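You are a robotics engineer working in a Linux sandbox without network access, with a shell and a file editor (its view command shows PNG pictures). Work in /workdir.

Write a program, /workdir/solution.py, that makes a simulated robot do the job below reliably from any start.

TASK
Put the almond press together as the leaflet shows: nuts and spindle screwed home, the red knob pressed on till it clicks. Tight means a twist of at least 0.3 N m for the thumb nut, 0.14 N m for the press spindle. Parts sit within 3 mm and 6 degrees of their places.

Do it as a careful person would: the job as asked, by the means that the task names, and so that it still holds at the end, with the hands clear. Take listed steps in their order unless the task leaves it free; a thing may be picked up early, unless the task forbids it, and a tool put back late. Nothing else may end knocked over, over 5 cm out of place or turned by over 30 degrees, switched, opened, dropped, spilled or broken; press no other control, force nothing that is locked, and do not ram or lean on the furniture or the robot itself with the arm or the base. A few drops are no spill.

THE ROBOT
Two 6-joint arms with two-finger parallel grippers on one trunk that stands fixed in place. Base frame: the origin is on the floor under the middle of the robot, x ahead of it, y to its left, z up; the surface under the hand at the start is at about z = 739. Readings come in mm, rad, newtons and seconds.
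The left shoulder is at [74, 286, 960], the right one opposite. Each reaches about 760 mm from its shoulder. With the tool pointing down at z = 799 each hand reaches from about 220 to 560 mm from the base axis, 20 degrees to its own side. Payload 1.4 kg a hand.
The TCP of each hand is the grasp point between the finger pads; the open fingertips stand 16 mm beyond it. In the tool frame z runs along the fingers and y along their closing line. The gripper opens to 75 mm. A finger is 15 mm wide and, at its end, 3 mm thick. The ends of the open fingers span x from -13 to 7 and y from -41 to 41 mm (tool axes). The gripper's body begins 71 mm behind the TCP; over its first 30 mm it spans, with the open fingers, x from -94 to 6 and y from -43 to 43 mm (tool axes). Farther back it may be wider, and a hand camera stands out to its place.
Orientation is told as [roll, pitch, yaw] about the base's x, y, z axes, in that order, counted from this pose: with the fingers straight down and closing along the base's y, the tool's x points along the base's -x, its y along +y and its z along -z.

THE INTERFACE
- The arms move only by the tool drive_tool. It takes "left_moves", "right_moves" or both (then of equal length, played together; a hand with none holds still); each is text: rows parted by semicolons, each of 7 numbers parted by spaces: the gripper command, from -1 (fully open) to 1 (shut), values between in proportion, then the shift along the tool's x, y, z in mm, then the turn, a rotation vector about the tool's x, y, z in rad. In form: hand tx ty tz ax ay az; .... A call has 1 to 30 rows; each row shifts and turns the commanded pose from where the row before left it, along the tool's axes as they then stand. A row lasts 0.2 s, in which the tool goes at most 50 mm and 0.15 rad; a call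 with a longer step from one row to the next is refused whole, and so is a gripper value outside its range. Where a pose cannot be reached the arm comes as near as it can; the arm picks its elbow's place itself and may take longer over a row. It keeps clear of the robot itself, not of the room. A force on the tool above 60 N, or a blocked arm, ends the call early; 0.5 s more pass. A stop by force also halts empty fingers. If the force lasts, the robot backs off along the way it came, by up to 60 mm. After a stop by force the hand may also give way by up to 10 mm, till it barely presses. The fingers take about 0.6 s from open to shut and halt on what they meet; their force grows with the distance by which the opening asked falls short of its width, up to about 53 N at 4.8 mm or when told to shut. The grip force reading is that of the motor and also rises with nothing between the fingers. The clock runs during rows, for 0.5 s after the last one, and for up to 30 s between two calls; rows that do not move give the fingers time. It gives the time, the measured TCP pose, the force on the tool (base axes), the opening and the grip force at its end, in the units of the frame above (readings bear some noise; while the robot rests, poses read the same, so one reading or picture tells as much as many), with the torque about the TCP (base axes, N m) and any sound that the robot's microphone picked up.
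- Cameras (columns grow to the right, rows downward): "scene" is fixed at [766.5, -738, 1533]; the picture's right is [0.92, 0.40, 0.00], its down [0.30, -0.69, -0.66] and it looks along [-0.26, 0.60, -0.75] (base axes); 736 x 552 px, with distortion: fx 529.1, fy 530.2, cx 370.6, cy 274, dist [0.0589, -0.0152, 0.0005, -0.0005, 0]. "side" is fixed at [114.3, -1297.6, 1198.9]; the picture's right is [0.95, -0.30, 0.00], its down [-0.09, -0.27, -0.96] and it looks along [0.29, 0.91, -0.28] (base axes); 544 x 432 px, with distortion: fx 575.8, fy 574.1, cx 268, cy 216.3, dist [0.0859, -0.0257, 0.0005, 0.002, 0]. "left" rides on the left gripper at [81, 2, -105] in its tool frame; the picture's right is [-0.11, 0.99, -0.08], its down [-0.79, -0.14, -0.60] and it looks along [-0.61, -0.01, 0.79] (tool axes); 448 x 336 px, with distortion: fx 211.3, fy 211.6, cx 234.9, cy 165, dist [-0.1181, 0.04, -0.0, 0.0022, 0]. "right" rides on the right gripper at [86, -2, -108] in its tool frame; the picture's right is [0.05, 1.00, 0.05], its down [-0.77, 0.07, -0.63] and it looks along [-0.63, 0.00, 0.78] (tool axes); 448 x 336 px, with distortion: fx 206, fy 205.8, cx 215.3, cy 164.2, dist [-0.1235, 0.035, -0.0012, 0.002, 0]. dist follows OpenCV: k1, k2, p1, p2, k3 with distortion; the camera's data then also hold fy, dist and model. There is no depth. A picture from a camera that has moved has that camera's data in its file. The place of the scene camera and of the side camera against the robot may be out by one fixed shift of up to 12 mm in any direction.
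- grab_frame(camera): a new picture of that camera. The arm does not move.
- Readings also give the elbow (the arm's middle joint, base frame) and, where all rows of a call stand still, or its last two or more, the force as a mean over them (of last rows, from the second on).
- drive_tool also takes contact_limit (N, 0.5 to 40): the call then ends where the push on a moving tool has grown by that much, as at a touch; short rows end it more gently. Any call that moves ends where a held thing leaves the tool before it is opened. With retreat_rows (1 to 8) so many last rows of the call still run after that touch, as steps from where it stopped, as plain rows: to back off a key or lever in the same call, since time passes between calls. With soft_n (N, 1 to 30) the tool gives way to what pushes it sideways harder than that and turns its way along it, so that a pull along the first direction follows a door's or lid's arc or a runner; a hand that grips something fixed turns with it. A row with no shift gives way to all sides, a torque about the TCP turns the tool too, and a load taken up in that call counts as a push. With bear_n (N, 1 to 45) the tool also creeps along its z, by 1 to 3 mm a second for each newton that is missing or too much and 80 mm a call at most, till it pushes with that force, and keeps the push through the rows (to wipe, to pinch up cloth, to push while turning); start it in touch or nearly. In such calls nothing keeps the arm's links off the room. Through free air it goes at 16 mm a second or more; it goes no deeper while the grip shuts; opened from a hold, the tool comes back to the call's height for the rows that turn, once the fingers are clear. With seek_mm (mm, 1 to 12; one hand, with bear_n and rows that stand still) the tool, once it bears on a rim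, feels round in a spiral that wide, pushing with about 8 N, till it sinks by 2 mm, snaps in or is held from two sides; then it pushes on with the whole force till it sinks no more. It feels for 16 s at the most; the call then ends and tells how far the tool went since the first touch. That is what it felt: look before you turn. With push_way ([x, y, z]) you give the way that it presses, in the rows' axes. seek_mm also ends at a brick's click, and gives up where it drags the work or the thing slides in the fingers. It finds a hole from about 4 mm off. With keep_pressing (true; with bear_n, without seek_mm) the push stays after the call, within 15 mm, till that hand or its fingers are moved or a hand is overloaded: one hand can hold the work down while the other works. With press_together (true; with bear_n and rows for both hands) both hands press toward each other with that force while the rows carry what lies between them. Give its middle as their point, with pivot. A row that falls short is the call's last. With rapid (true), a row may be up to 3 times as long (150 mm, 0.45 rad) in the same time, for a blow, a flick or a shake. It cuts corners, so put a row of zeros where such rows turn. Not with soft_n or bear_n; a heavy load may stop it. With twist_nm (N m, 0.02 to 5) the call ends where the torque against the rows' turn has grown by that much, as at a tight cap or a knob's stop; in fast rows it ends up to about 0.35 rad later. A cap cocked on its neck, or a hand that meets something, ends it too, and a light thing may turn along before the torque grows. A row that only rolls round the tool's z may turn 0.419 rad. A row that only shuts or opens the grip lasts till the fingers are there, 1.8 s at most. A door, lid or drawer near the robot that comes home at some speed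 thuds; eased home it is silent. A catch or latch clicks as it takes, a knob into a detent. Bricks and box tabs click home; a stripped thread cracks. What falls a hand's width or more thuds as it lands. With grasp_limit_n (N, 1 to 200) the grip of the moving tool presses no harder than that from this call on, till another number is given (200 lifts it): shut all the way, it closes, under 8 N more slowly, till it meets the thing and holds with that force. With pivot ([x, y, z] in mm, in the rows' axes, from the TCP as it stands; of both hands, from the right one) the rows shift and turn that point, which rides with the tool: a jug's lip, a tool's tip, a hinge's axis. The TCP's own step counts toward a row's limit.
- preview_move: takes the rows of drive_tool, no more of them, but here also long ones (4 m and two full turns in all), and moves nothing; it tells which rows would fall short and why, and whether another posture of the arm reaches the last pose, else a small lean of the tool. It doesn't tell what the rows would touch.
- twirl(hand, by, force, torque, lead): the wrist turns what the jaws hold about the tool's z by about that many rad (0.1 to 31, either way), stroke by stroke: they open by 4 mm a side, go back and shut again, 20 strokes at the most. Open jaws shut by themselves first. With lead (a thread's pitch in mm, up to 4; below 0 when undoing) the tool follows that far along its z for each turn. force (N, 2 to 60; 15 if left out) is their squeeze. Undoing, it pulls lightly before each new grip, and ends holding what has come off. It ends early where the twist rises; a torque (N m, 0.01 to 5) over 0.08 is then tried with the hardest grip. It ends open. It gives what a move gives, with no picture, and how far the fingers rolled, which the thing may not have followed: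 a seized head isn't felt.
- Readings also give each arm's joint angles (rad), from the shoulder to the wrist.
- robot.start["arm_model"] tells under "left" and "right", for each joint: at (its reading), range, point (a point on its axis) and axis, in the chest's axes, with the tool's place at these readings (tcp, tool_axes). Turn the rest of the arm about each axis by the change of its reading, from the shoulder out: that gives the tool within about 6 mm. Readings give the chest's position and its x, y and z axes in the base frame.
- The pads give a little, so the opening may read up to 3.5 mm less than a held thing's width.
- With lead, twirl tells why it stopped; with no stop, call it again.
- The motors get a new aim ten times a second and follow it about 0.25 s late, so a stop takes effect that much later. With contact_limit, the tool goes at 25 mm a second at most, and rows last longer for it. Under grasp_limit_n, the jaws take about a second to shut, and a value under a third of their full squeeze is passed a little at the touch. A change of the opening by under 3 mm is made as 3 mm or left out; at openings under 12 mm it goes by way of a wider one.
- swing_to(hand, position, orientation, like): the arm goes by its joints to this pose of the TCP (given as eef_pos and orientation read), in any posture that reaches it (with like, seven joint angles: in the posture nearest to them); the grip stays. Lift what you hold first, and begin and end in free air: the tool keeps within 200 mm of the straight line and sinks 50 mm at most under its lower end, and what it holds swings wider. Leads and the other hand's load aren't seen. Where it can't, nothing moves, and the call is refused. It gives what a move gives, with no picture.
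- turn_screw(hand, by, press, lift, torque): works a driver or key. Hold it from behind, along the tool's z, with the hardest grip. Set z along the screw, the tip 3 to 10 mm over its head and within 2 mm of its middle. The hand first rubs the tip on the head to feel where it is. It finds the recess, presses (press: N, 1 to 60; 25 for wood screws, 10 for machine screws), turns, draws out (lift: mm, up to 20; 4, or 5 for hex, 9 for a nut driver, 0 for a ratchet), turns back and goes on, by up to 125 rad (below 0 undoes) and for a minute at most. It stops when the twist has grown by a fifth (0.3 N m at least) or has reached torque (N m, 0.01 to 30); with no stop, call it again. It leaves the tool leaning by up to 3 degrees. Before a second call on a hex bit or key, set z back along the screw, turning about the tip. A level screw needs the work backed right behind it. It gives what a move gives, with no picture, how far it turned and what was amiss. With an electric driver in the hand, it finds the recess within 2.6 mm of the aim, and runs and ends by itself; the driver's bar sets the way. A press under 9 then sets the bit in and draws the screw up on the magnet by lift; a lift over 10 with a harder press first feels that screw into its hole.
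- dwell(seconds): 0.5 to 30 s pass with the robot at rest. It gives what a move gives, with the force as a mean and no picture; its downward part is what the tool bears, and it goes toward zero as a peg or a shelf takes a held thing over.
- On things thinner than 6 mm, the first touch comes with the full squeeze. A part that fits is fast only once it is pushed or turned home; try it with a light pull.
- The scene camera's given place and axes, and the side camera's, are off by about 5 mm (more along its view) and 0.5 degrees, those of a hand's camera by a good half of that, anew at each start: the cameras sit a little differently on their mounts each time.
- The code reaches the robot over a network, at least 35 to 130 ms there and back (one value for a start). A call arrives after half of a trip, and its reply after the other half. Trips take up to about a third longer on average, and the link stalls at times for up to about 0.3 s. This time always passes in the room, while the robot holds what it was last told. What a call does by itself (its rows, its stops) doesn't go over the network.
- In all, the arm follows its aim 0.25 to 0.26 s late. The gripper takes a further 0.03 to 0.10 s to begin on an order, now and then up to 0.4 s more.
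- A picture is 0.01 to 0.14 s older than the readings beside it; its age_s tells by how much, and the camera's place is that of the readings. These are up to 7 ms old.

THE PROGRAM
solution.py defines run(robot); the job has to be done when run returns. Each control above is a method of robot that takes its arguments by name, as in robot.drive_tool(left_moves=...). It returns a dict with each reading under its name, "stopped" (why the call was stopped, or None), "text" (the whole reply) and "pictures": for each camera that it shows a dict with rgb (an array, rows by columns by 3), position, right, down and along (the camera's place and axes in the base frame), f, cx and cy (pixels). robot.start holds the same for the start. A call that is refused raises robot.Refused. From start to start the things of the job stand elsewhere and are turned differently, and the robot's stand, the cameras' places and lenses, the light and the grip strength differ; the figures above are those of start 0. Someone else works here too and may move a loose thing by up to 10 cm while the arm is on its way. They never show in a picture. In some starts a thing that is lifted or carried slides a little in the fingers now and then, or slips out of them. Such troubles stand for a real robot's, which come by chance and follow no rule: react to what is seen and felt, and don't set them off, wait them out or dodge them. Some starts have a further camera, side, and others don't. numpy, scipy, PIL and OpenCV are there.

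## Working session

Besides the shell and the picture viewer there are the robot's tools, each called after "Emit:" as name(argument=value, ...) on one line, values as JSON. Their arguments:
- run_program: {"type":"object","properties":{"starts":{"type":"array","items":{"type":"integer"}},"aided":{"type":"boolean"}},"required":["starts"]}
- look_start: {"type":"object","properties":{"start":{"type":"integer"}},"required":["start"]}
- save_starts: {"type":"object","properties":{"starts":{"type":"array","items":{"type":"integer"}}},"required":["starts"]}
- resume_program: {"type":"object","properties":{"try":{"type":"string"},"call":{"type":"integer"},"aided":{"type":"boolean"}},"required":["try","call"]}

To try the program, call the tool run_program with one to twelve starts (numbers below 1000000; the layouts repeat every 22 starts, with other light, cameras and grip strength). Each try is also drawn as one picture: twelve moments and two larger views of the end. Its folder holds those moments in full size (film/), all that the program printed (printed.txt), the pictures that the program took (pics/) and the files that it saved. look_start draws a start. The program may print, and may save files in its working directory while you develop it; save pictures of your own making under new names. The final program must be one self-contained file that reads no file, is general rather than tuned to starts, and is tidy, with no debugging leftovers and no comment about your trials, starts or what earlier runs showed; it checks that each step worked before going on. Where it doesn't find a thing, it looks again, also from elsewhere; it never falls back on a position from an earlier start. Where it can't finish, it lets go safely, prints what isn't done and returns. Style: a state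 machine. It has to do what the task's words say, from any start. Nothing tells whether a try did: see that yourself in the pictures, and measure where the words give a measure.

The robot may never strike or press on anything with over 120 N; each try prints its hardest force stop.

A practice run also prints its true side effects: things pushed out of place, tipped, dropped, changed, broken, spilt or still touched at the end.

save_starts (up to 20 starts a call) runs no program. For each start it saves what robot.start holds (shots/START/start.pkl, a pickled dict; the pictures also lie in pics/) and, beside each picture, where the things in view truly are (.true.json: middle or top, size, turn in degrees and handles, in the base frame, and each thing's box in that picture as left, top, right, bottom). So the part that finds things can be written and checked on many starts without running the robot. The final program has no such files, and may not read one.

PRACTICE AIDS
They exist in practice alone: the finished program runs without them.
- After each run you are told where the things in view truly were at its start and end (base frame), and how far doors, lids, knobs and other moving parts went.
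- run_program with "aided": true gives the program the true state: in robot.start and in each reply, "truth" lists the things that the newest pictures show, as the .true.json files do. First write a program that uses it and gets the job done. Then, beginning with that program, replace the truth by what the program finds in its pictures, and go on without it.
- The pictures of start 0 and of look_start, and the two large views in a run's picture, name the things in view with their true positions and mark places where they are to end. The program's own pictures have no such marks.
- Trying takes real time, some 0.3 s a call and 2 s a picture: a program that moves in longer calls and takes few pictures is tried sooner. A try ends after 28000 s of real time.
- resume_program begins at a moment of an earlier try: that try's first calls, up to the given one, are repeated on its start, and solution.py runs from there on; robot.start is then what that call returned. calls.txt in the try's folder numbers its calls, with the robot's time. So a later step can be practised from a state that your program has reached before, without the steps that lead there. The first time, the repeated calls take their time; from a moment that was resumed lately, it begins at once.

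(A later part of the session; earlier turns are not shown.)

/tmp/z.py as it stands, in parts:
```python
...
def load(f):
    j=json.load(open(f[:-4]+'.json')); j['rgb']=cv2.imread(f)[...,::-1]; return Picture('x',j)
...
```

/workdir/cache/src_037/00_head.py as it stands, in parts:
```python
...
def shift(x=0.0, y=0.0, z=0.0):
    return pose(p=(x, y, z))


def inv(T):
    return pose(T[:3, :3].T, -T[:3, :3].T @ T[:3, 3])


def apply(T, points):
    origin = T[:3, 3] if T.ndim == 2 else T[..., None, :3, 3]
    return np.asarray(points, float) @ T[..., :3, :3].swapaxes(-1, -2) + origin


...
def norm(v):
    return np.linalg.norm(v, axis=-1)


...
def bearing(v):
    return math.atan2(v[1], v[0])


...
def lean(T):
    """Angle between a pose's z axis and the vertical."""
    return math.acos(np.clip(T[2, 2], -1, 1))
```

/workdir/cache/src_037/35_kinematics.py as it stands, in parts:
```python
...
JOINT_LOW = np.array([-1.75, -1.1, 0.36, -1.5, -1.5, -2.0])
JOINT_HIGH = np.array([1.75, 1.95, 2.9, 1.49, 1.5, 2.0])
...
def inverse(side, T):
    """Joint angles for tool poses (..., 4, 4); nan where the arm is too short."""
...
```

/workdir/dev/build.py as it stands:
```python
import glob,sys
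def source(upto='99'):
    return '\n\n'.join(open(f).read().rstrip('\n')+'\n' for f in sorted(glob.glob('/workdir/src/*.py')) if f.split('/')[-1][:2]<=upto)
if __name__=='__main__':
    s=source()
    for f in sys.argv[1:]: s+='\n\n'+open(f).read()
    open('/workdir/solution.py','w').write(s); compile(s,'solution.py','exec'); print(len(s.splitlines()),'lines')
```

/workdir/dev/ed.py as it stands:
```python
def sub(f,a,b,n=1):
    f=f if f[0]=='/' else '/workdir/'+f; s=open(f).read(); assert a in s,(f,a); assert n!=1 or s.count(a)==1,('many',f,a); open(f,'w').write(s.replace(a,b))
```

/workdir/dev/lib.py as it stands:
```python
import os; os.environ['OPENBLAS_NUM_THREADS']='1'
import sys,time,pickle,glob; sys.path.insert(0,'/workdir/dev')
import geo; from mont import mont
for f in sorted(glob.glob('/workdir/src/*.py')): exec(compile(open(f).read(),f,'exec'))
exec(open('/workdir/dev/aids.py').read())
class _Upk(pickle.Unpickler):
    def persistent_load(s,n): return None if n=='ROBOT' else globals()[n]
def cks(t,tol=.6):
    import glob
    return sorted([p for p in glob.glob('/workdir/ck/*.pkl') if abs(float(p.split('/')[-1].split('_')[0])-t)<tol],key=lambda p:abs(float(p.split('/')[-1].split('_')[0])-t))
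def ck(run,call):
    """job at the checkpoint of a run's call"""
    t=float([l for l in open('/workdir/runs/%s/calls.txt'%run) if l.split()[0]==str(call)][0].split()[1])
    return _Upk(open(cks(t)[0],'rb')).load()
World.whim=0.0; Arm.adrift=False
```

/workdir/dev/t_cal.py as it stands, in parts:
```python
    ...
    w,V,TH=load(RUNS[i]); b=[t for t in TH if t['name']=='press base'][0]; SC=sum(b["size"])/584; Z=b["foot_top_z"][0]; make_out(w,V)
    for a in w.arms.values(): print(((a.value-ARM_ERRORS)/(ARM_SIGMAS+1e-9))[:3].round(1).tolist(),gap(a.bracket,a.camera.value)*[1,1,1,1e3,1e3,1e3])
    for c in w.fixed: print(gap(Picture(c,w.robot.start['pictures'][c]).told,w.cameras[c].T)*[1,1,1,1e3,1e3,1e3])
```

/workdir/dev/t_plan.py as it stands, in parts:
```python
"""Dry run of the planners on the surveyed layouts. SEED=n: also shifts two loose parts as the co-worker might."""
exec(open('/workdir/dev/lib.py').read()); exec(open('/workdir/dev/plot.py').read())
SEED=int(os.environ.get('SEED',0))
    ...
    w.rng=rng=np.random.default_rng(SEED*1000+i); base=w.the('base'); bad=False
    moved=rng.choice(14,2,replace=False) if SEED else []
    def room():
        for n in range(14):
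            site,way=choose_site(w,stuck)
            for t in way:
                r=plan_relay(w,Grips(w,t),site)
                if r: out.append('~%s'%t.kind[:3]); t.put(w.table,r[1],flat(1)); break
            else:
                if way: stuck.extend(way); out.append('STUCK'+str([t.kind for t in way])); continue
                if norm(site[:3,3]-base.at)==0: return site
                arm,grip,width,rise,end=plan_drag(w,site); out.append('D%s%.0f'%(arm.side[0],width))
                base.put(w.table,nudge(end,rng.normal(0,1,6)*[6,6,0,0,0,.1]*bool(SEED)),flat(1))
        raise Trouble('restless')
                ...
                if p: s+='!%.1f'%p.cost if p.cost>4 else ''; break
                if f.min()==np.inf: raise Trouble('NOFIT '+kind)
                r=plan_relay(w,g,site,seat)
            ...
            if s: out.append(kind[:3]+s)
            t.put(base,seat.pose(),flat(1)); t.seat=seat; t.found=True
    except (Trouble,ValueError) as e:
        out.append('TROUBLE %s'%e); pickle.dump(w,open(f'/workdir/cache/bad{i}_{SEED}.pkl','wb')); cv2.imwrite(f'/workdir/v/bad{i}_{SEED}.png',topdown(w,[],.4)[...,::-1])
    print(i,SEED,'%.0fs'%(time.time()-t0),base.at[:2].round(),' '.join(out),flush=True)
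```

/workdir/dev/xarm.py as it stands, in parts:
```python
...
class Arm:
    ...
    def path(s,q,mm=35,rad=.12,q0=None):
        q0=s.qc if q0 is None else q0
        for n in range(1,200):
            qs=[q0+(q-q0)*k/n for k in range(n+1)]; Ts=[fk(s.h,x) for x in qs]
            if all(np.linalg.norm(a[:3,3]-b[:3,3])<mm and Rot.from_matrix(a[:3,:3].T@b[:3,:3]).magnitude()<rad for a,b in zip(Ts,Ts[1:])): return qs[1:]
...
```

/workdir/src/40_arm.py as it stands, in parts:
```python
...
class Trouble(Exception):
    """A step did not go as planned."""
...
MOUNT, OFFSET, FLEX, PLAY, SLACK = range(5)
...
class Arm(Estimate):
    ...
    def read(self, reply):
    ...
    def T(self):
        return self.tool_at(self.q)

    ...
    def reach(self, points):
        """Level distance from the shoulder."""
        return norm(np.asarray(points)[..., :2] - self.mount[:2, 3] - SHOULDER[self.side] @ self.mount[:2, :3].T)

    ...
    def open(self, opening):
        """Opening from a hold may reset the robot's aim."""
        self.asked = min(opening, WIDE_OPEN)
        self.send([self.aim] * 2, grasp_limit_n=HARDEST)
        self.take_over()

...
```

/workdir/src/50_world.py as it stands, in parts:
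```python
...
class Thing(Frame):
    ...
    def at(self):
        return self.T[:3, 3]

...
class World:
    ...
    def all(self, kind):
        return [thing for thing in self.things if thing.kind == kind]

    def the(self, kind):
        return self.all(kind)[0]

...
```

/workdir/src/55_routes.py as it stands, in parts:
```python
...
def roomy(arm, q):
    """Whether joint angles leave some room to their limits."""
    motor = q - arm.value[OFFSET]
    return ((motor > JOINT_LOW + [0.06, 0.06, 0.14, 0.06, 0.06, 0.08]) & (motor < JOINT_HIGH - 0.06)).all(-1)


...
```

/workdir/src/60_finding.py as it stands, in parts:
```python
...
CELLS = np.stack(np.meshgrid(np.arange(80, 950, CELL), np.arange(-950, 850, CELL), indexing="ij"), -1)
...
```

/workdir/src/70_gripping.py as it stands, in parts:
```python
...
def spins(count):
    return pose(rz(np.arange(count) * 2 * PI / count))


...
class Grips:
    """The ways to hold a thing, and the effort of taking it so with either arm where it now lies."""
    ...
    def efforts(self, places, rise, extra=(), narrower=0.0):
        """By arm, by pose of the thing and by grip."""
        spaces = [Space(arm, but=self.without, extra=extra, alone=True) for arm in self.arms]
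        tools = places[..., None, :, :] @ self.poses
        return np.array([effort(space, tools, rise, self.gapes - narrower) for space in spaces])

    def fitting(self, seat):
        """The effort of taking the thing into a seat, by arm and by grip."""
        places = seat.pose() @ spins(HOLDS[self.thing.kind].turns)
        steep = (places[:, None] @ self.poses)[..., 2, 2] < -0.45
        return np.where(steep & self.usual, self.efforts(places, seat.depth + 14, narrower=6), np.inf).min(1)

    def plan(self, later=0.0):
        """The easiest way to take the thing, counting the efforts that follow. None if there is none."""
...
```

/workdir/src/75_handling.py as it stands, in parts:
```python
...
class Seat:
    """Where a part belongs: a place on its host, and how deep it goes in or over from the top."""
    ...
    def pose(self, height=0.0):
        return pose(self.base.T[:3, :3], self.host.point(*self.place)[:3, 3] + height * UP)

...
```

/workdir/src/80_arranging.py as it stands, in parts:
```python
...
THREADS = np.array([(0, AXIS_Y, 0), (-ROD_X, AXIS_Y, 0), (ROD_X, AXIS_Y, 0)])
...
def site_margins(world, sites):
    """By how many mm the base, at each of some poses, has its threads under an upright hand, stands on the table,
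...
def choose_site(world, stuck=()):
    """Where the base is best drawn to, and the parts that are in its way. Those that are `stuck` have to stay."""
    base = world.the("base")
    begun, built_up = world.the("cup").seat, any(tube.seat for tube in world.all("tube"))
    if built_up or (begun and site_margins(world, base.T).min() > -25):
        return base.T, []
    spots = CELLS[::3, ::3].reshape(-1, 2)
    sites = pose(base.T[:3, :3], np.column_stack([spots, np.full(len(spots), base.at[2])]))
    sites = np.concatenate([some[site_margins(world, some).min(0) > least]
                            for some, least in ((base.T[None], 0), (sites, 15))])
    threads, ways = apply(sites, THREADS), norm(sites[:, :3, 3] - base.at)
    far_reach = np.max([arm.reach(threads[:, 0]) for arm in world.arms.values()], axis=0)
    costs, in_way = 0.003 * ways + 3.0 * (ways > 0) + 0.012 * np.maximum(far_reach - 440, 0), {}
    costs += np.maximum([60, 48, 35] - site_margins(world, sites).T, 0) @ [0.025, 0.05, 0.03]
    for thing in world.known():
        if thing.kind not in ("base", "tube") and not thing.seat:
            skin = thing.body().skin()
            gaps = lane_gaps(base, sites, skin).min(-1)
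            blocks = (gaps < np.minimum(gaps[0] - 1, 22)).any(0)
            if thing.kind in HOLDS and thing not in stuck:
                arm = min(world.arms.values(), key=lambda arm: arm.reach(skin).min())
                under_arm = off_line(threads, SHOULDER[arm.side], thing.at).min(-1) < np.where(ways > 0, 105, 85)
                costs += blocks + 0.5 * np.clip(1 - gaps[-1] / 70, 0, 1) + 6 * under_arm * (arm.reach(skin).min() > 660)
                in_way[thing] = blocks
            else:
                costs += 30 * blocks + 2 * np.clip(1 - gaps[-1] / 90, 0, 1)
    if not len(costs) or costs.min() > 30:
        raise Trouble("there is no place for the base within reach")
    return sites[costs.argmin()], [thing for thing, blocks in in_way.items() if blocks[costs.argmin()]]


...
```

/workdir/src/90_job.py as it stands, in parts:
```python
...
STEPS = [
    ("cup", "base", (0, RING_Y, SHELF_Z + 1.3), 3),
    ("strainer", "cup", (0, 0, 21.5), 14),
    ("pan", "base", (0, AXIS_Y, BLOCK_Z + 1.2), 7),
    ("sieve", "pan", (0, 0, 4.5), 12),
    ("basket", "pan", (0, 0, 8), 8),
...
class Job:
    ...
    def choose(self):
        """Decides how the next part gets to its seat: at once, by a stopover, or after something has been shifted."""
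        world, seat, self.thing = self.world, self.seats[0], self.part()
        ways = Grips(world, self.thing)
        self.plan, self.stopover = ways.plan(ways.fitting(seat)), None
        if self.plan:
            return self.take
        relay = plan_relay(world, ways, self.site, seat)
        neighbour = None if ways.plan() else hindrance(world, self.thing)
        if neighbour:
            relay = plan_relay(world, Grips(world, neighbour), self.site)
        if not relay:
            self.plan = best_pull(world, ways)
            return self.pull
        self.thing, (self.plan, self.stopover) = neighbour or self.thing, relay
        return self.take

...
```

```bash
cd /workdir && python3 - <<'EOF'
import sys; sys.path.insert(0,'/workdir/dev')
from ed import sub
A='/workdir/src/80_arranging.py'
sub(A,'''    spots = CELLS[::3, ::3].reshape(-1, 2)
    sites = pose(base.T[:3, :3], np.column_stack([spots, np.full(len(spots), base.at[2])]))
    sites = np.concatenate([some[site_margins(world, some).min(0) > least]
                            for some, least in ((base.T[None], 0), (sites, 15))])
    threads, ways = apply(sites, THREADS), norm(sites[:, :3, 3] - base.at)
    far_reach = np.max([arm.reach(threads[:, 0]) for arm in world.arms.values()], axis=0)
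    costs, in_way = 0.003 * ways + 3.0 * (ways > 0) + 0.012 * np.maximum(far_reach - 440, 0), {}
''','''    spots = np.vstack([base.at[:2], CELLS[::3, ::3].reshape(-1, 2)])
    sites = pose(base.T[:3, :3], np.column_stack([spots, np.full(len(spots), base.at[2])]))
    ways = norm(spots - spots[0])
    lacks = np.maximum(15 * (ways > 0) - site_margins(world, sites).min(0), 0)  # a drawn base misses its site a little
    sites, ways, lacks = (column[lacks < 25] for column in (sites, ways, lacks))
    threads = apply(sites, THREADS)
    far_reach = np.max([arm.reach(threads[:, 0]) for arm in world.arms.values()], axis=0)
    costs, in_way = lacks + 0.003 * ways + 3.0 * (ways > 0) + 0.012 * np.maximum(far_reach - 440, 0), {}
''')
sub(A,"costs += 30 * blocks + 2","costs += 100 * blocks + 2")
sub(A,"costs.min() > 30:","costs.min() > 100:")
P='/workdir/dev/t_plan.py'
sub(P,"[6,6,0,0,0,.1]*bool(SEED))","[6,6,0,0,0,float(os.environ.get('TW',.1))]*bool(SEED))")
sub(P,"base.at[:2].round(),' '.join(out)","base.at[:2].round(),site_margins(w,base.T).round(),' '.join(out)")
EOF
cat src/85_fastening.py; (for s in 1 2 3 4; do TW=0.45 SEED=$s python3 dev/t_plan.py 14 124; done > /tmp/a.txt 2>&1 & for s in 5 6 7 8; do TW=0.45 SEED=$s python3 dev/t_plan.py 168 344; done > /tmp/b.txt 2>&1; wait); cat /tmp/a.txt /tmp/b.txt
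```

```text
# ---------------------------------------------------------------- screwing and pressing

# For each threaded part: where the pads bite on it, its pitch, its way from the thread's start to home,
# the twist (N m) that counts as tight, and the twist to stop at.
Thread = collections.namedtuple("Thread", "bite pitch travel tight enough")
THREADED = {"nut": Thread(12.5, 1.25, 8.7, 0.3, 0.5), "spindle": Thread(63.5, 3.0, 9.5, 0.14, 0.3)}
STROKE = 1.7


def upright(arm, place, spot, axes):
    """Of tool axes that lean ever more, the first at which the wrist can put a spot of the tool's frame at a place
    and still give way. Gives the tool's pose."""
    poses = pose(axes, place - axes @ spot)
    return poses[((arm.solve(poses) - arm.value[OFFSET])[:, 3] < JOINT_HIGH[3] - 0.04).argmax()]


class Screwing:
    """Turns a part down its thread from above, stroke by stroke."""

    def __init__(self, world, thing):
        self.world, self.thing, self.thread = world, thing, THREADED[thing.kind]
        self.arm = min(world.arms.values(), key=lambda arm: abs(arm.reach(thing.at) - 300))
        self.place, self.toward = thing.at, bearing(thing.at - SHOULDER[self.arm.side])
        self.gape, self.stood = HOLDS[thing.kind].width + 20, thing.parent.T
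        self.advance = self.thread.pitch * STROKE / PI

    def tool(self, roll, lift=0.0):
        """The tool's pose at a roll of the wrist."""
        place = self.thing.at + UP * (self.thread.bite * self.world.size + lift)
        return upright(self.arm, place, BITE, hand_axes(self.toward, np.arange(0, 0.45, 0.004), roll))

    def left(self):
        """How far (mm) the part seems to be from home."""
        return self.thing.at[2] - self.thing.seat.pose(-self.thread.travel)[2, 3]

    def roll(self, end, step=0.125, way=np.zeros(3)):
        start = self.angle()
        shares = np.linspace(0, 1, 2 + int(abs(end - start) / step))[1:]
        poses = [pose(p=share * way) @ self.tool(start + share * (end - start)) for share in shares]
        self.arm.follow(self.arm.through(poses), settle=0, touching=True)

    def angle(self):
        return rotvec(hand_axes(self.toward).T @ self.arm.T[:3, :3])[2]

    def twist(self):
        """The torque against the wrist's turn, with its own friction."""
        return self.world.reply[f"{self.arm.side}_wrist_torque"][2]

    def press_turned(self):
        """How far the whole press has turned along since the jaws were shut."""
        watch_press(self.world, [self.arm.side, "scene"], pushed=2.5)
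        return -gap(self.stood, self.thing.parent.T)[5]

    def shut(self, squeeze):
        self.stood = self.thing.parent.T
        self.arm.shut(squeeze)
        if abs(self.arm.opening - HOLDS[self.thing.kind].width * self.world.size) > 4:
            raise Trouble(f"the jaws missed the {self.thing.kind}")

    def come(self):
        arm = self.arm
        make_way(arm)
        arm.asked = self.gape
        travel(arm, arm.through([self.tool(-STROKE, 25)])[0])
        watch_press(self.world, [arm.side, "scene"])
        arm.move(self.tool(-STROKE), speed=30.0, within=2.0)

    def go_back(self, sunk):
        """Lets go of the part, which should have gone down by so much, and winds the wrist back."""
        self.thing.correct(np.array([0, 0, -sunk, 0, 0, 0]))
        self.thing.loosen(flat(0.1, height=0.3 * self.thread.pitch, tip=0.003))
        self.arm.open(self.gape)
        self.roll(-STROKE)
        watch_press(self.world, [self.arm.side], pushed=2.5)

    def stroke(self):
        """One quick turn of the wrist, with a squeeze so light that the pads slip once the part is home.

        A press that has crept away is drawn back meanwhile.
        """
        back = np.clip(self.place - self.thing.at, -6, 6)
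        self.shut(14)
        with contextlib.suppress(Slip):
            self.roll(STROKE, way=np.array([*back[:2], -self.advance - 0.5]))
        self.go_back(self.advance)

    def tighten(self):
        """Turns in small steps with the hardest grip. Gives the greatest twist that the part has taken."""
        self.roll(0.1 - STROKE, 0.025)
        friction, most, asked, end = np.clip(self.twist(), 0.07, 0.15), 0.0, self.angle(), STROKE
        self.shut(HARDEST)
        with contextlib.suppress(Slip):
            while asked < end and most < self.thread.enough:
                asked += 0.035 if self.twist() - friction > 0.06 or asked < 0.25 - STROKE else 0.12
                self.roll(asked, 0.05)
                most = max(most, self.twist() - friction)
                if most > 0.2:
                    end = asked if self.press_turned() > 0.07 else min(end, asked + 0.65)
            self.arm.relax()
        self.go_back(self.advance * (asked + STROKE) / (2 * STROKE))
        return most


def press_on(world, thing):
    """Presses a part down with the shut fingertips, harder and harder. True once it has clicked."""
    arm = min(world.arms.values(), key=lambda arm: arm.reach(thing.at))
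    corner, tilts = np.array([6, 0, 15]), np.arange(0.17, 0.5, 0.01)  # at the first, the push runs through the wrist
    R = upright(arm, thing.point(z=32)[:3, 3], corner, hand_axes(bearing(thing.at - SHOULDER[arm.side]), tilts))[:3, :3]

    def tool(height):
        return pose(R, thing.point(z=15)[:3, 3] + height * UP - R @ corner)

    make_way(arm)
    arm.asked = 8.0
    travel(arm, arm.through([tool(15)])[0])
    watch_press(world, [arm.side, "scene"])
    arm.move(tool(4), speed=20.0, within=2.0)
    arm.follow(arm.line(tool(-2), 10.0), touching=True)
    for force in range(8, 50, 8):
        if "snap" not in world.heard:
            arm.follow(arm.through([tool(-3)] * 4), wrench=np.array([0, 0, -force, 0, 0, 0]))
    arm.relax()
    withdraw(arm, 25)
    return "snap" in world.heard
14 1 21s [386. 210.] [14. 24. 42.] ~cup Dl34 nut> spi>
124 1 25s [386. 389.] [12. 58. 38.] ~cup ~str ~pan ~kno Dl34 nut> spi>
14 2 17s [379. 204.] [19.  8. 45.] ~cup Dl34 nut> spi>
124 2 30s [375. 378.] [20. 17. 33.] ~cup ~str ~pan ~kno Dl34 pan> nut> spi>
14 3 19s [379. 202.] [19.  8. 44.] ~cup Dl34 nut> spi>
124 3 15s [373. 386.] [26. 27. 27.] ~cup ~str ~pan ~kno Dl34 TROUBLE NOFIT yoke
14 4 20s [383. 208.] [16. 33. 34.] ~cup Dl34 nut> spi>
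124 4 23s [377. 379.] [23. 28. 31.] ~cup ~str ~pan ~kno Dl34 nut> spi>
168 5 30s [381. 372.] [ 4. 12. 68.] ~cup ~str ~pan ~kno Dl34 nut> spi>
344 5 24s [375. 401.] [17. 25. 28.] ~cup ~str ~pan ~kno Dl34 sie> nut> spi>
168 6 29s [388. 371.] [ 8. 29. 47.] ~cup ~str ~pan ~kno Dl34 nut> spi>
344 6 29s [385. 382.] [16. 50. 35.] ~cup ~str ~pan ~kno Dl34 sie> yok> nut> spi>
168 7 28s [383. 362.] [10. 17. 52.] ~cup ~str ~pan ~kno Dl34 pan> nut> spi>
344 7 23s [385. 385.] [15. 41. 37.] ~cup ~str ~pan ~kno Dl34 pan> sie> TROUBLE NOFIT yoke
168 8 24s [391. 372.] [-4. 23. 73.] ~cup ~str ~pan ~kno Dl34 nut> spi>
344 8 26s [382. 381.] [21. 54. 32.] ~cup ~str ~pan ~kno Dl34 sie> nut> spi>
```

```bash
cd /workdir && cat src/35_kinematics.py | head -30; cat > /tmp/t.py <<'EOF'
exec(open('/workdir/dev/lib.py').read())
for f in ('124_3','344_7'):
    w=pickle.load(open(f'/workdir/cache/bad{f}.pkl','rb')); b=w.the('base'); t=w.the('yoke'); seat=Seat(w,*STEPS[9]); g=Grips(w,t)
    print(f,b.at,np.degrees(bearing(b.T[:3,0])),[a.reach(seat.pose()[:3,3]) for a in w.arms.values()],seat.pose()[:3,3])
    a=w.arms['left']; tools=(seat.pose()@spins(2))[:,None]@g.poses; tools=tools.reshape(-1,4,4)
    print(JOINT_LOW,JOINT_HIGH,a.value[OFFSET])
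    for T in tools:
        q=inverse('left',inv(a.mount)@np.array([shift(z=s*(seat.depth+14))@T for s in (0,1)]))-a.value[OFFSET]
        if abs(180-np.degrees(lean(T)))<30: print('%.0f'%(180-np.degrees(lean(T))),q[0],q[1],roomy(a,q+a.value[OFFSET]))
EOF
python3 /tmp/t.py | awk '!s[$0]++'
```

```text
# ---------------------------------------------------------------- kinematics

SHOULDER = {"left": np.array([60.0, 300.0, 960.0]), "right": np.array([60.0, -300.0, 960.0])}
JOINT_LOW = np.array([-1.75, -1.1, 0.36, -1.5, -1.5, -2.0])
JOINT_HIGH = np.array([1.75, 1.95, 2.9, 1.49, 1.5, 2.0])
UPPER_ARM, FOREARM, WRIST, HAND = 264.0, np.array([-60.0, 0.0, 245.0]), 73.95, np.array([44.0, 0.0, 166.3])
FINGERS_DOWN = np.diag([-1.0, 1.0, -1.0])


def forward(side, q):
    """For joint angles (..., 6): the tool's pose, a point on each joint's axis, and those axes."""
    q0, q1, q2, q3, q4, q5 = np.moveaxis(q, -1, 0)
    turret = rz(q0)
    shoulder = SHOULDER[side] + 20 * turret[..., 0]
    elbow = shoulder + UPPER_ARM * (turret @ ry(q1))[..., 2]
    wrist = elbow + turret @ ry(q1 + q2) @ FOREARM
    pitched = turret @ ry(q1 + q2 + q3)
    knuckle = wrist + WRIST * pitched[..., 2]
    R = pitched @ rx(q4) @ rz(q5)
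    points = np.stack([SHOULDER[side] + 0 * elbow, shoulder, elbow, wrist, knuckle, knuckle], -2)
    axes = np.stack([turret[..., 2], *[turret[..., 1]] * 3, pitched[..., 0], R[..., 2]], -2)
    return pose(R, knuckle + R @ HAND), points, axes


def inverse(side, T):
    """Joint angles for tool poses (..., 4, 4); nan where the arm is too short."""
    x, y, z = np.moveaxis(T[..., :3, 3] - T[..., :3, :3] @ HAND - SHOULDER[side], -1, 0)
    q0 = np.arctan2(y, x)
    R = rz(-q0) @ T[..., :3, :3]
    q4 = -np.arcsin(np.clip(R[..., 1, 2], -1, 1))
124_3 [372.71 385.59 742.37] -74.98921068273668 [np.float64(369.2448242588675), np.float64(775.6182122860366)] [406.15 394.55 920.32]
[-1.75 -1.1   0.36 -1.5  -1.5  -2.  ] [1.75 1.95 2.9  1.49 1.5  2.  ] [ 0.    0.01 -0.   -0.05  0.    0.03]
25 [-0.04  0.51  1.49  1.33 -0.42  1.21] [-0.04  0.49  1.35  1.49 -0.42  1.21] [ True False]
12 [ 0.05  0.44  1.51  1.29 -0.21  1.32] [ 0.05  0.43  1.36  1.45 -0.21  1.32] [ True False]
0 [ 0.14  0.39  1.52  1.28 -0.    1.42] [ 0.14  0.39  1.36  1.44 -0.    1.42] [ True False]
10 [0.22 0.38 1.52 1.29 0.17 1.5 ] [0.22 0.38 1.35 1.45 0.17 1.5 ] [ True False]
20 [0.31 0.39 1.5  1.32 0.35 1.59] [0.31 0.39 1.34 1.48 0.35 1.59] [ True False]
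28 [0.37 0.41 1.49 1.36 0.48 1.67] [0.37 0.41 1.32 1.52 0.48 1.67] [ True False]
25 [ 0.56  0.51  1.49  1.33  0.41 -1.27] [ 0.56  0.49  1.35  1.49  0.41 -1.27] [ True False]
12 [ 0.47  0.44  1.51  1.29  0.2  -1.38] [ 0.47  0.43  1.36  1.45  0.2  -1.38] [ True False]
0 [ 0.38  0.39  1.52  1.28 -0.   -1.48] [ 0.38  0.39  1.36  1.44 -0.   -1.48] [ True False]
10 [ 0.29  0.38  1.52  1.29 -0.18 -1.56] [ 0.29  0.38  1.35  1.45 -0.18 -1.56] [ True False]
20 [ 0.21  0.39  1.5   1.32 -0.35 -1.65] [ 0.21  0.39  1.34  1.48 -0.35 -1.65] [ True False]
28 [ 0.14  0.41  1.49  1.36 -0.49 -1.73] [ 0.14  0.41  1.32  1.52 -0.49 -1.73] [ True False]
344_7 [385.04 384.56 738.82] -77.04772298693835 [np.float64(379.55056015103634), np.float64(782.092033795536)] [418.98 392.37 917.82]
[-1.75 -1.1   0.36 -1.5  -1.5  -2.  ] [1.75 1.95 2.9  1.49 1.5  2.  ] [ 0.01  0.01 -0.   -0.05  0.    0.04]
25 [-0.05  0.54  1.45  1.33 -0.42  1.24] [-0.05  0.52  1.31  1.48 -0.42  1.24] [ True False]
12 [ 0.03  0.47  1.47  1.29 -0.21  1.34] [ 0.03  0.46  1.32  1.45 -0.21  1.34] [ True False]
0 [ 0.13  0.43  1.48  1.28 -0.    1.44] [ 0.13  0.43  1.32  1.45 -0.    1.44] [ True False]
10 [0.21 0.42 1.47 1.3  0.17 1.52] [0.21 0.42 1.3  1.47 0.17 1.52] [ True False]
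20 [0.29 0.43 1.45 1.34 0.35 1.61] [0.29 0.44 1.28 1.5  0.35 1.61] [ True False]
28 [0.35 0.46 1.43 1.38 0.48 1.69] [0.35 0.46 1.26 1.54 0.48 1.69] [ True False]
25 [ 0.53  0.56  1.42  1.36  0.41 -1.27] [ 0.53  0.54  1.27  1.51  0.41 -1.27] [ True False]
12 [ 0.45  0.48  1.45  1.31  0.2  -1.37] [ 0.45  0.48  1.29  1.47  0.2  -1.37] [ True False]
0 [ 0.36  0.44  1.47  1.29 -0.   -1.47] [ 0.36  0.44  1.31  1.45 -0.   -1.47] [ True False]
10 [ 0.28  0.42  1.47  1.29 -0.18 -1.55] [ 0.28  0.42  1.3   1.46 -0.18 -1.55] [ True False]
20 [ 0.19  0.42  1.46  1.32 -0.35 -1.63] [ 0.19  0.43  1.29  1.48 -0.35 -1.63] [ True False]
28 [ 0.13  0.44  1.45  1.35 -0.49 -1.71] [ 0.13  0.44  1.28  1.52 -0.49 -1.71] [ True False]
```

```bash
cd /workdir; cat > /tmp/t.py <<'EOF'
exec(open('/workdir/dev/lib.py').read())
o=[]
for f in glob.glob('/workdir/ck/*.pkl'):
    t=float(f.split('/')[-1].split('_')[0])
    if 700<t<790:
        try: j=_Upk(open(f,'rb')).load()[0]
        except Exception as e: continue
        o.append((round(j.world.arms['left'].lens.focus[0],1),*[a.value[OFFSET][3] for a in j.world.arms.values()]))
d={x[0]:x[1:] for x in o}; v=np.sort(np.ravel(list(d.values()))); print(len(d)); print(np.round(v*1000).astype(int))
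EOF
python3 /tmp/t.py; python3 - <<'EOF'
import sys; sys.path.insert(0,'/workdir/dev')
from ed import sub
P='/workdir/dev/t_plan.py'
sub(P,"    moved=rng.choice","    for a in w.arms.values():\n        if 'PITCH' in os.environ: a.value=a.value.copy(); a.value[OFFSET][3]=float(os.environ['PITCH'])\n    moved=rng.choice")
EOF
(PITCH=-0.09 TW=0.25 SEED=21 python3 dev/t_plan.py $(seq 330 340) > /tmp/a.txt 2>&1 & PITCH=-0.09 TW=0.25 SEED=21 python3 dev/t_plan.py $(seq 341 351) > /tmp/b.txt 2>&1; wait); cat /tmp/a.txt /tmp/b.txt
```

```text
21
[-60 -42 -35 -32 -31 -29 -27 -27 -23 -23 -22 -21 -21 -21 -20 -20 -19 -17 -13 -11 -11 -11  -8   0   6   8   9  13  13  16  21  30  31  41  42  42  44  46  46  57  61  81]
330 21 16s [ 353. -116.] [28. 59. 69.] ~cup Dl34 spi>
331 21 5s [ 434. -211.] [ 27. 156. 138.] Dr34
332 21 12s [ 380. -102.] [45. 36. 78.] Dr34 spi>
333 21 16s [365. 141.] [22. 68. 26.] ~pan ~nut Dl34 Dl34 yokR
334 21 20s [367. 161.] [ 32. 121.  26.] ~sie ~bas Dl34 spiR>
335 21 11s [ 349. -136.] [39. 50. 47.] ~yok ~nut Dr34
336 21 6s [ 386. -144.] [55. 46. 73.] Dr34
337 21 13s [ 363. -156.] [38. 55. 89.] ~nut Dl34 spi> knoR
338 21 16s [441. 171.] [ 34. 169. 167.] ~cup ~pan ~spi Dl34
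339 21 14s [368. 188.] [26. 54. 93.] ~bas Dr34 yok>
340 21 14s [364. 152.] [19. 87. 21.] ~cup Dl34 spi>
341 21 13s [ 361. -136.] [21. 41. 22.] ~cup Dr34 pan>
342 21 19s [363. 249.] [58. 32. 27.] ~str ~pan Dl34 spiR>
343 21 18s [317. 116.] [58. 56. 24.] ~cup ~cap ~yok ~nut Dl34
344 21 33s [377. 386.] [14. 14. 40.] ~cup ~str ~pan ~pan ~kno Dl34 pan> sie> nut> spi>
345 21 17s [348. 225.] [49. 67.  7.] ~cup ~pan ~nut ~nut Dl34 yokR
346 21 25s [ 362. -178.] [25. 27. 20.] ~cup ~ram ~yok Dr34 str> spi>
347 21 18s [361. 275.] [41. 38. 47.] ~cup ~pan ~nut Dl34 yokRR kno>
348 21 10s [300. -55.] [83. 23.  3.] ~str Dl34
349 21 21s [350. 395.] [ 26. 118.  67.] ~pan ~sie ~ram Dl34 nut> spiR>
350 21 8s [ 345. -131.] [30. 36. 51.] Dl34 kno>
351 21 8s [ 428. -209.] [ 46. 133. 150.] spi>
```

```bash
cd /workdir && python3 - <<'EOF'
import sys; sys.path.insert(0,'/workdir/dev')
from ed import sub
sub('/workdir/src/55_routes.py','''    """Whether joint angles leave some room to their limits."""
    motor = q - arm.value[OFFSET]
    return ((motor > JOINT_LOW + [0.06, 0.06, 0.14, 0.06, 0.06, 0.08]) & (motor < JOINT_HIGH - 0.06)).all(-1)
''','''    """Whether joint angles leave some room to their limits. After setbacks, less has to do."""
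    motor, room = q - arm.value[OFFSET], max(0.06 - 0.015 * arm.world.whim, 0.015)
    return ((motor > JOINT_LOW + [0.06, 0.06, 0.14, 0.06, 0.06, 0.08]) & (motor < JOINT_HIGH - room)).all(-1)
''')
sub('/workdir/src/90_job.py','''        self.plan, self.stopover = ways.plan(ways.fitting(seat)), None
''','''        efforts = ways.fitting(seat)
        if efforts.min() == np.inf:
            raise Trouble(f"neither hand can bring the {seat.kind} to its seat")
        self.plan, self.stopover = ways.plan(efforts), None
''')
sub('/workdir/dev/t_plan.py',"if f.min()==np.inf: raise Trouble('NOFIT '+kind)","if f.min()==np.inf: s+='NOFIT'; w.whim+=.7; continue")
sub('/workdir/dev/t_plan.py',"t.seat=seat; t.found=True","t.seat=seat; t.found=True; w.whim=0")
EOF
(TW=0.45 SEED=3 python3 dev/t_plan.py 124; PITCH=-0.07 TW=0.45 SEED=3 python3 dev/t_plan.py 124) & TW=0.45 SEED=7 python3 dev/t_plan.py 344; wait
cat > /tmp/fz.sh <<'EOF'
cd /workdir; for s in $*; do TW=0.4 SEED=$s python3 dev/t_plan.py $(seq 330 351); done
EOF
nohup bash /tmp/fz.sh 31 32 > /tmp/a.txt 2>&1 &
nohup bash /tmp/fz.sh 33 34 > /tmp/b.txt 2>&1 &
sleep 500; cat /tmp/a.txt /tmp/b.txt | wc -l; grep -hE "TROUBLE|NOFIT|STUCK|Error" /tmp/a.txt /tmp/b.txt
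```

```text
124 3 25s [373. 386.] [26. 27. 27.] ~cup ~str ~pan ~kno Dl34 yokNOFIT> nut> spi>
344 7 32s [385. 385.] [15. 41. 37.] ~cup ~str ~pan ~kno Dl34 pan> sie> yokNOFITNOFIT> nut> spi>
124 3 27s [389. 393.] [ 9. 30. 55.] ~cup ~str ~pan ~kno Dl34 yok> nut> spi>
51
```

```bash
cd /workdir; for i in $(seq 55); do pgrep -f t_plan.py >/dev/null || break; sleep 10; done; cat /tmp/a.txt /tmp/b.txt | wc -l; grep -hE "TROUBLE|NOFIT|STUCK|Error|D.* D.* D" /tmp/a.txt /tmp/b.txt
```

```text
88
347 31 41s [359. 358.] [46. 52. 19.] ~cup ~pan ~nut Dl34 Dl34 Dl34 Dl34 yokRR spi> kno>
333 32 33s [371. 132.] [-1. 46. 44.] ~pan ~nut Dl34 Dl34 Dl34 pan> yokR>
333 34 26s [341. 134.] [26. 31. 54.] ~pan ~nut Dl34 Dl34 Dr34 yokR
```

```bash
cd /workdir && cat src/00_head.py | head -40; cat src/82_raking.py
```

```text
"""Puts the almond press together as its leaflet shows."""

import collections
import contextlib
import copy
import functools
import itertools
import math

import cv2
import numpy as np
from scipy import ndimage
from scipy.spatial import ConvexHull
from scipy.spatial.transform import Rotation

PI = math.pi
UP = np.array([0.0, 0.0, 1.0])


# ---------------------------------------------------------------- poses

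def turn(axis, angle):
    """Rotations about x, y or z (0, 1, 2) by one angle or by an array of them."""
    i, j = (axis + 1) % 3, (axis + 2) % 3
    R = np.zeros(np.shape(angle) + (3, 3))
    R[..., axis, axis] = 1
    R[..., i, i] = R[..., j, j] = np.cos(angle)
    R[..., j, i] = np.sin(angle)
    R[..., i, j] = -R[..., j, i]
    return R


rx, ry, rz = (functools.partial(turn, axis) for axis in range(3))


def rot(vector):
    return cv2.Rodrigues(np.array(vector, float))[0]


def rotvec(R):
# ---------------------------------------------------------------- drawing in what lies too far off to grip

# Where a fingertip may be laid on a part: the ends of a line in the part's axes, how high its top is above them,
# by how much (rad) it turns when pulled a mm across that line there, and how far beyond the line the tip may lie.
BACKS = {"yoke": ([(-85, 0, 0), (85, 0, 0)], 12.5, [-0.004, 0.004], (0, 6)),
         "spindle": ([(0, 0, 14), (0, 0, 40)], 4, [0.01, 0.007], (8, 8)),
         **{kind: (np.zeros((2, 3)), top, [0, 0], (0, beyond)) for kind, top, beyond in
            (("knob", 14.5, 16), ("cap", 12.5, 8), ("nut", 15.5, 5), ("sieve", 19.8, 0))}}
FINGERTIP = np.array([0.5, 0.0, 14.0])
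BEARING_DOWN = 4.0  # N

Pull = collections.namedtuple("Pull", "cost arm tool way outcome")


def pulls(arm, thing, count):
    """Random pulls at a thing: the tool's first pose, its way, the thing's last pose and the risk of a miss."""
    world, outward = arm.world, bearing(thing.at - SHOULDER[arm.side])
    draw = functools.partial(world.rng.uniform, size=count)
    ends, top, rates, (least, most) = BACKS[thing.kind]
    (first, last), shares = apply(thing.T, world.size * np.array(ends)), draw(0, 1)
    beyond, bearings = np.interp(draw(-1, 1), [0, 0.8], [least, most]), draw(-PI, PI)
    spots = first + np.outer(shares, last - first) + np.outer(beyond, heading(outward)) + world.size * top * UP
    if thing.kind == "spindle":
        bearings = bearing(last - first) + PI * (bearings > 0) + draw(-0.15, 0.15)
    ways = draw(30, 110)[:, None] * rz(bearings)[:, :, 0]
    turns = rz(np.interp(shares, [0, 1], rates) * np.cross(unit(last - first), ways)[:, 2])
    by_edge = hand_axes(outward + draw(-0.4, 0.4), draw(0.2, 1.05), np.sign(draw(-1, 1)) * draw(1.3, 1.6))
    by_corner = hand_axes(outward + draw(-1.4, 1.4), draw(0.1, 0.9), draw(-PI, PI))
    cornered = (draw(0, 1) < 0.4) & (thing.kind != "spindle")
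    R = np.where(cornered[:, None, None], by_corner, by_edge)
    tips = R @ FINGERTIP - 7 * (cornered * np.sign(R[:, 2, 0]))[:, None] * R[:, :, 0]
    outcomes = pose(turns, spots + ways) @ pose(p=-spots) @ thing.T
    return pose(R, spots - tips), ways, outcomes, 0.25 * (beyond - least) + 4 * cornered


def remoteness(thing, places):
    """How far out a wrist has to go for a thing at some poses. For a long thing the hand can lean only along it."""
    middles = apply(places, [[0, 0, 62.5 * (thing.kind == "spindle")]])[:, 0]
    outward = np.array([(middles - shoulder) * [1, 1, 0] for shoulder in SHOULDER.values()])
    along = places[:, :3, 0] if thing.kind == "yoke" else unit(outward)
    return (norm(outward) - 150 * abs((unit(outward) * along).sum(-1))).min(0)


def plan_pulls(arm, thing):
    """The pulls that an arm can make with nothing in its way."""
    body, space = Body(SHAPES[thing.kind], thing.T, arm.world.size), Space(arm, but=[thing], alone=True)
    tools, ways, outcomes, risks = pulls(arm, thing, 20000)
    q = arm.solve(np.array([pose(p=way) @ tools for way in (5 * UP, ways / 2, ways, 30 * UP)]))
    far, (far_now,) = (np.maximum(remoteness(thing, places), 440) for places in (outcomes, thing.T[None]))
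    able = np.flatnonzero(roomy(arm, q).all(0) & (far <= far_now + 25 * arm.world.whim))[:8000]
    clear = np.full(len(tools), 25.0)
    for stage in q:
        if len(able):
            middles, radii = arm.balls(stage[able], 0.0)
            floor = (middles[..., 2] - radii)[:, radii > 9].min(1) - space.level
            clear[able] = np.min([clear[able], space.gaps(middles, radii, table=False), floor], axis=0)
            able = able[clear[able] > 2][:1600]
    if not len(able):
        return []
    middles, radii = arm.balls(q[0, able], 0.0)
    fouls = (body.distance(np.vstack(middles)).reshape(-1, len(radii)) < radii).any(1)
    skin = thing.body(np.eye(4)).skin()
    now, then = apply(thing.T, skin)[None], apply(outcomes[able], skin)
    room = [space.gaps(points, np.zeros(len(skin)), table=False) for points in (now, (now + then) / 2, then)]
    costs = (0.03 * far + risks + 1 / q[0, :, 2] + 4 * (clear < 7))[able] + 30 / clear[able]
    costs += 60 / np.maximum(room[2], 1)
    free = ~fouls & (np.minimum(room[1], room[2]) > min(room[0][0] - 1, 15))
    return [Pull(cost, arm, tools[i], ways[i], outcomes[i]) for cost, i in zip(costs[free], able[free])]


def best_pull(world, ways):
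    """Of the pulls at a thing, the one after which it is most easily gripped."""
    thing = ways.thing
    plans = sorted((plan for arm in world.arms.values() if thing.kind in BACKS for plan in plan_pulls(arm, thing)),
                   key=lambda plan: plan.cost)
    if not plans:
        raise Trouble(f"the {thing.kind} is out of reach")
    plans = plans[:5] + plans[5::1 + len(plans) // 20]
    efforts = ways.efforts(np.array([plan.outcome for plan in plans])[:, None] @ ways.turns, 35).min((0, 2, 3))
    return plans[(np.minimum(efforts, 5) + [plan.cost for plan in plans]).argmin()]


def draw_in(world, thing, plan):
    """Lays the shut fingertips on a thing and slides it to a handier place."""
    arm, planned = plan.arm, thing.T
    make_way(arm)
    arm.asked = WIDE_OPEN
    travel(arm, arm.solve(shift(z=30) @ plan.tool))
    if still_there(world, arm.side, thing):
        T, outcome = (thing.T @ inv(planned) @ T for T in (plan.tool, plan.outcome))
        wrench = np.array([*BEARING_DOWN * (0.4 * unit(plan.way) - UP), 0, 0, 0])
        arm.shut(HARDEST)
        arm.move(shift(z=8) @ T, speed=25.0, within=3.0)
        arm.follow(arm.line(T, 8.0), wrench=wrench * [0, 0, 1, 0, 0, 0])
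        arm.follow(arm.through([pose(p=share * plan.way) @ T for share in eased(28)]), wrench=wrench)
        withdraw(arm, 35)
        thing.put(world.table, outcome, np.zeros(6))
    search(world, thing)
```

```bash
cd /workdir && python3 dev/build.py && python3 dev/lint.py && cp solution.py cache/solution_061.py
```

```text
2806 lines
unused local edges eye
2806 lines; over 120: 0 over 125: 0 over 130: 0 max 120
```

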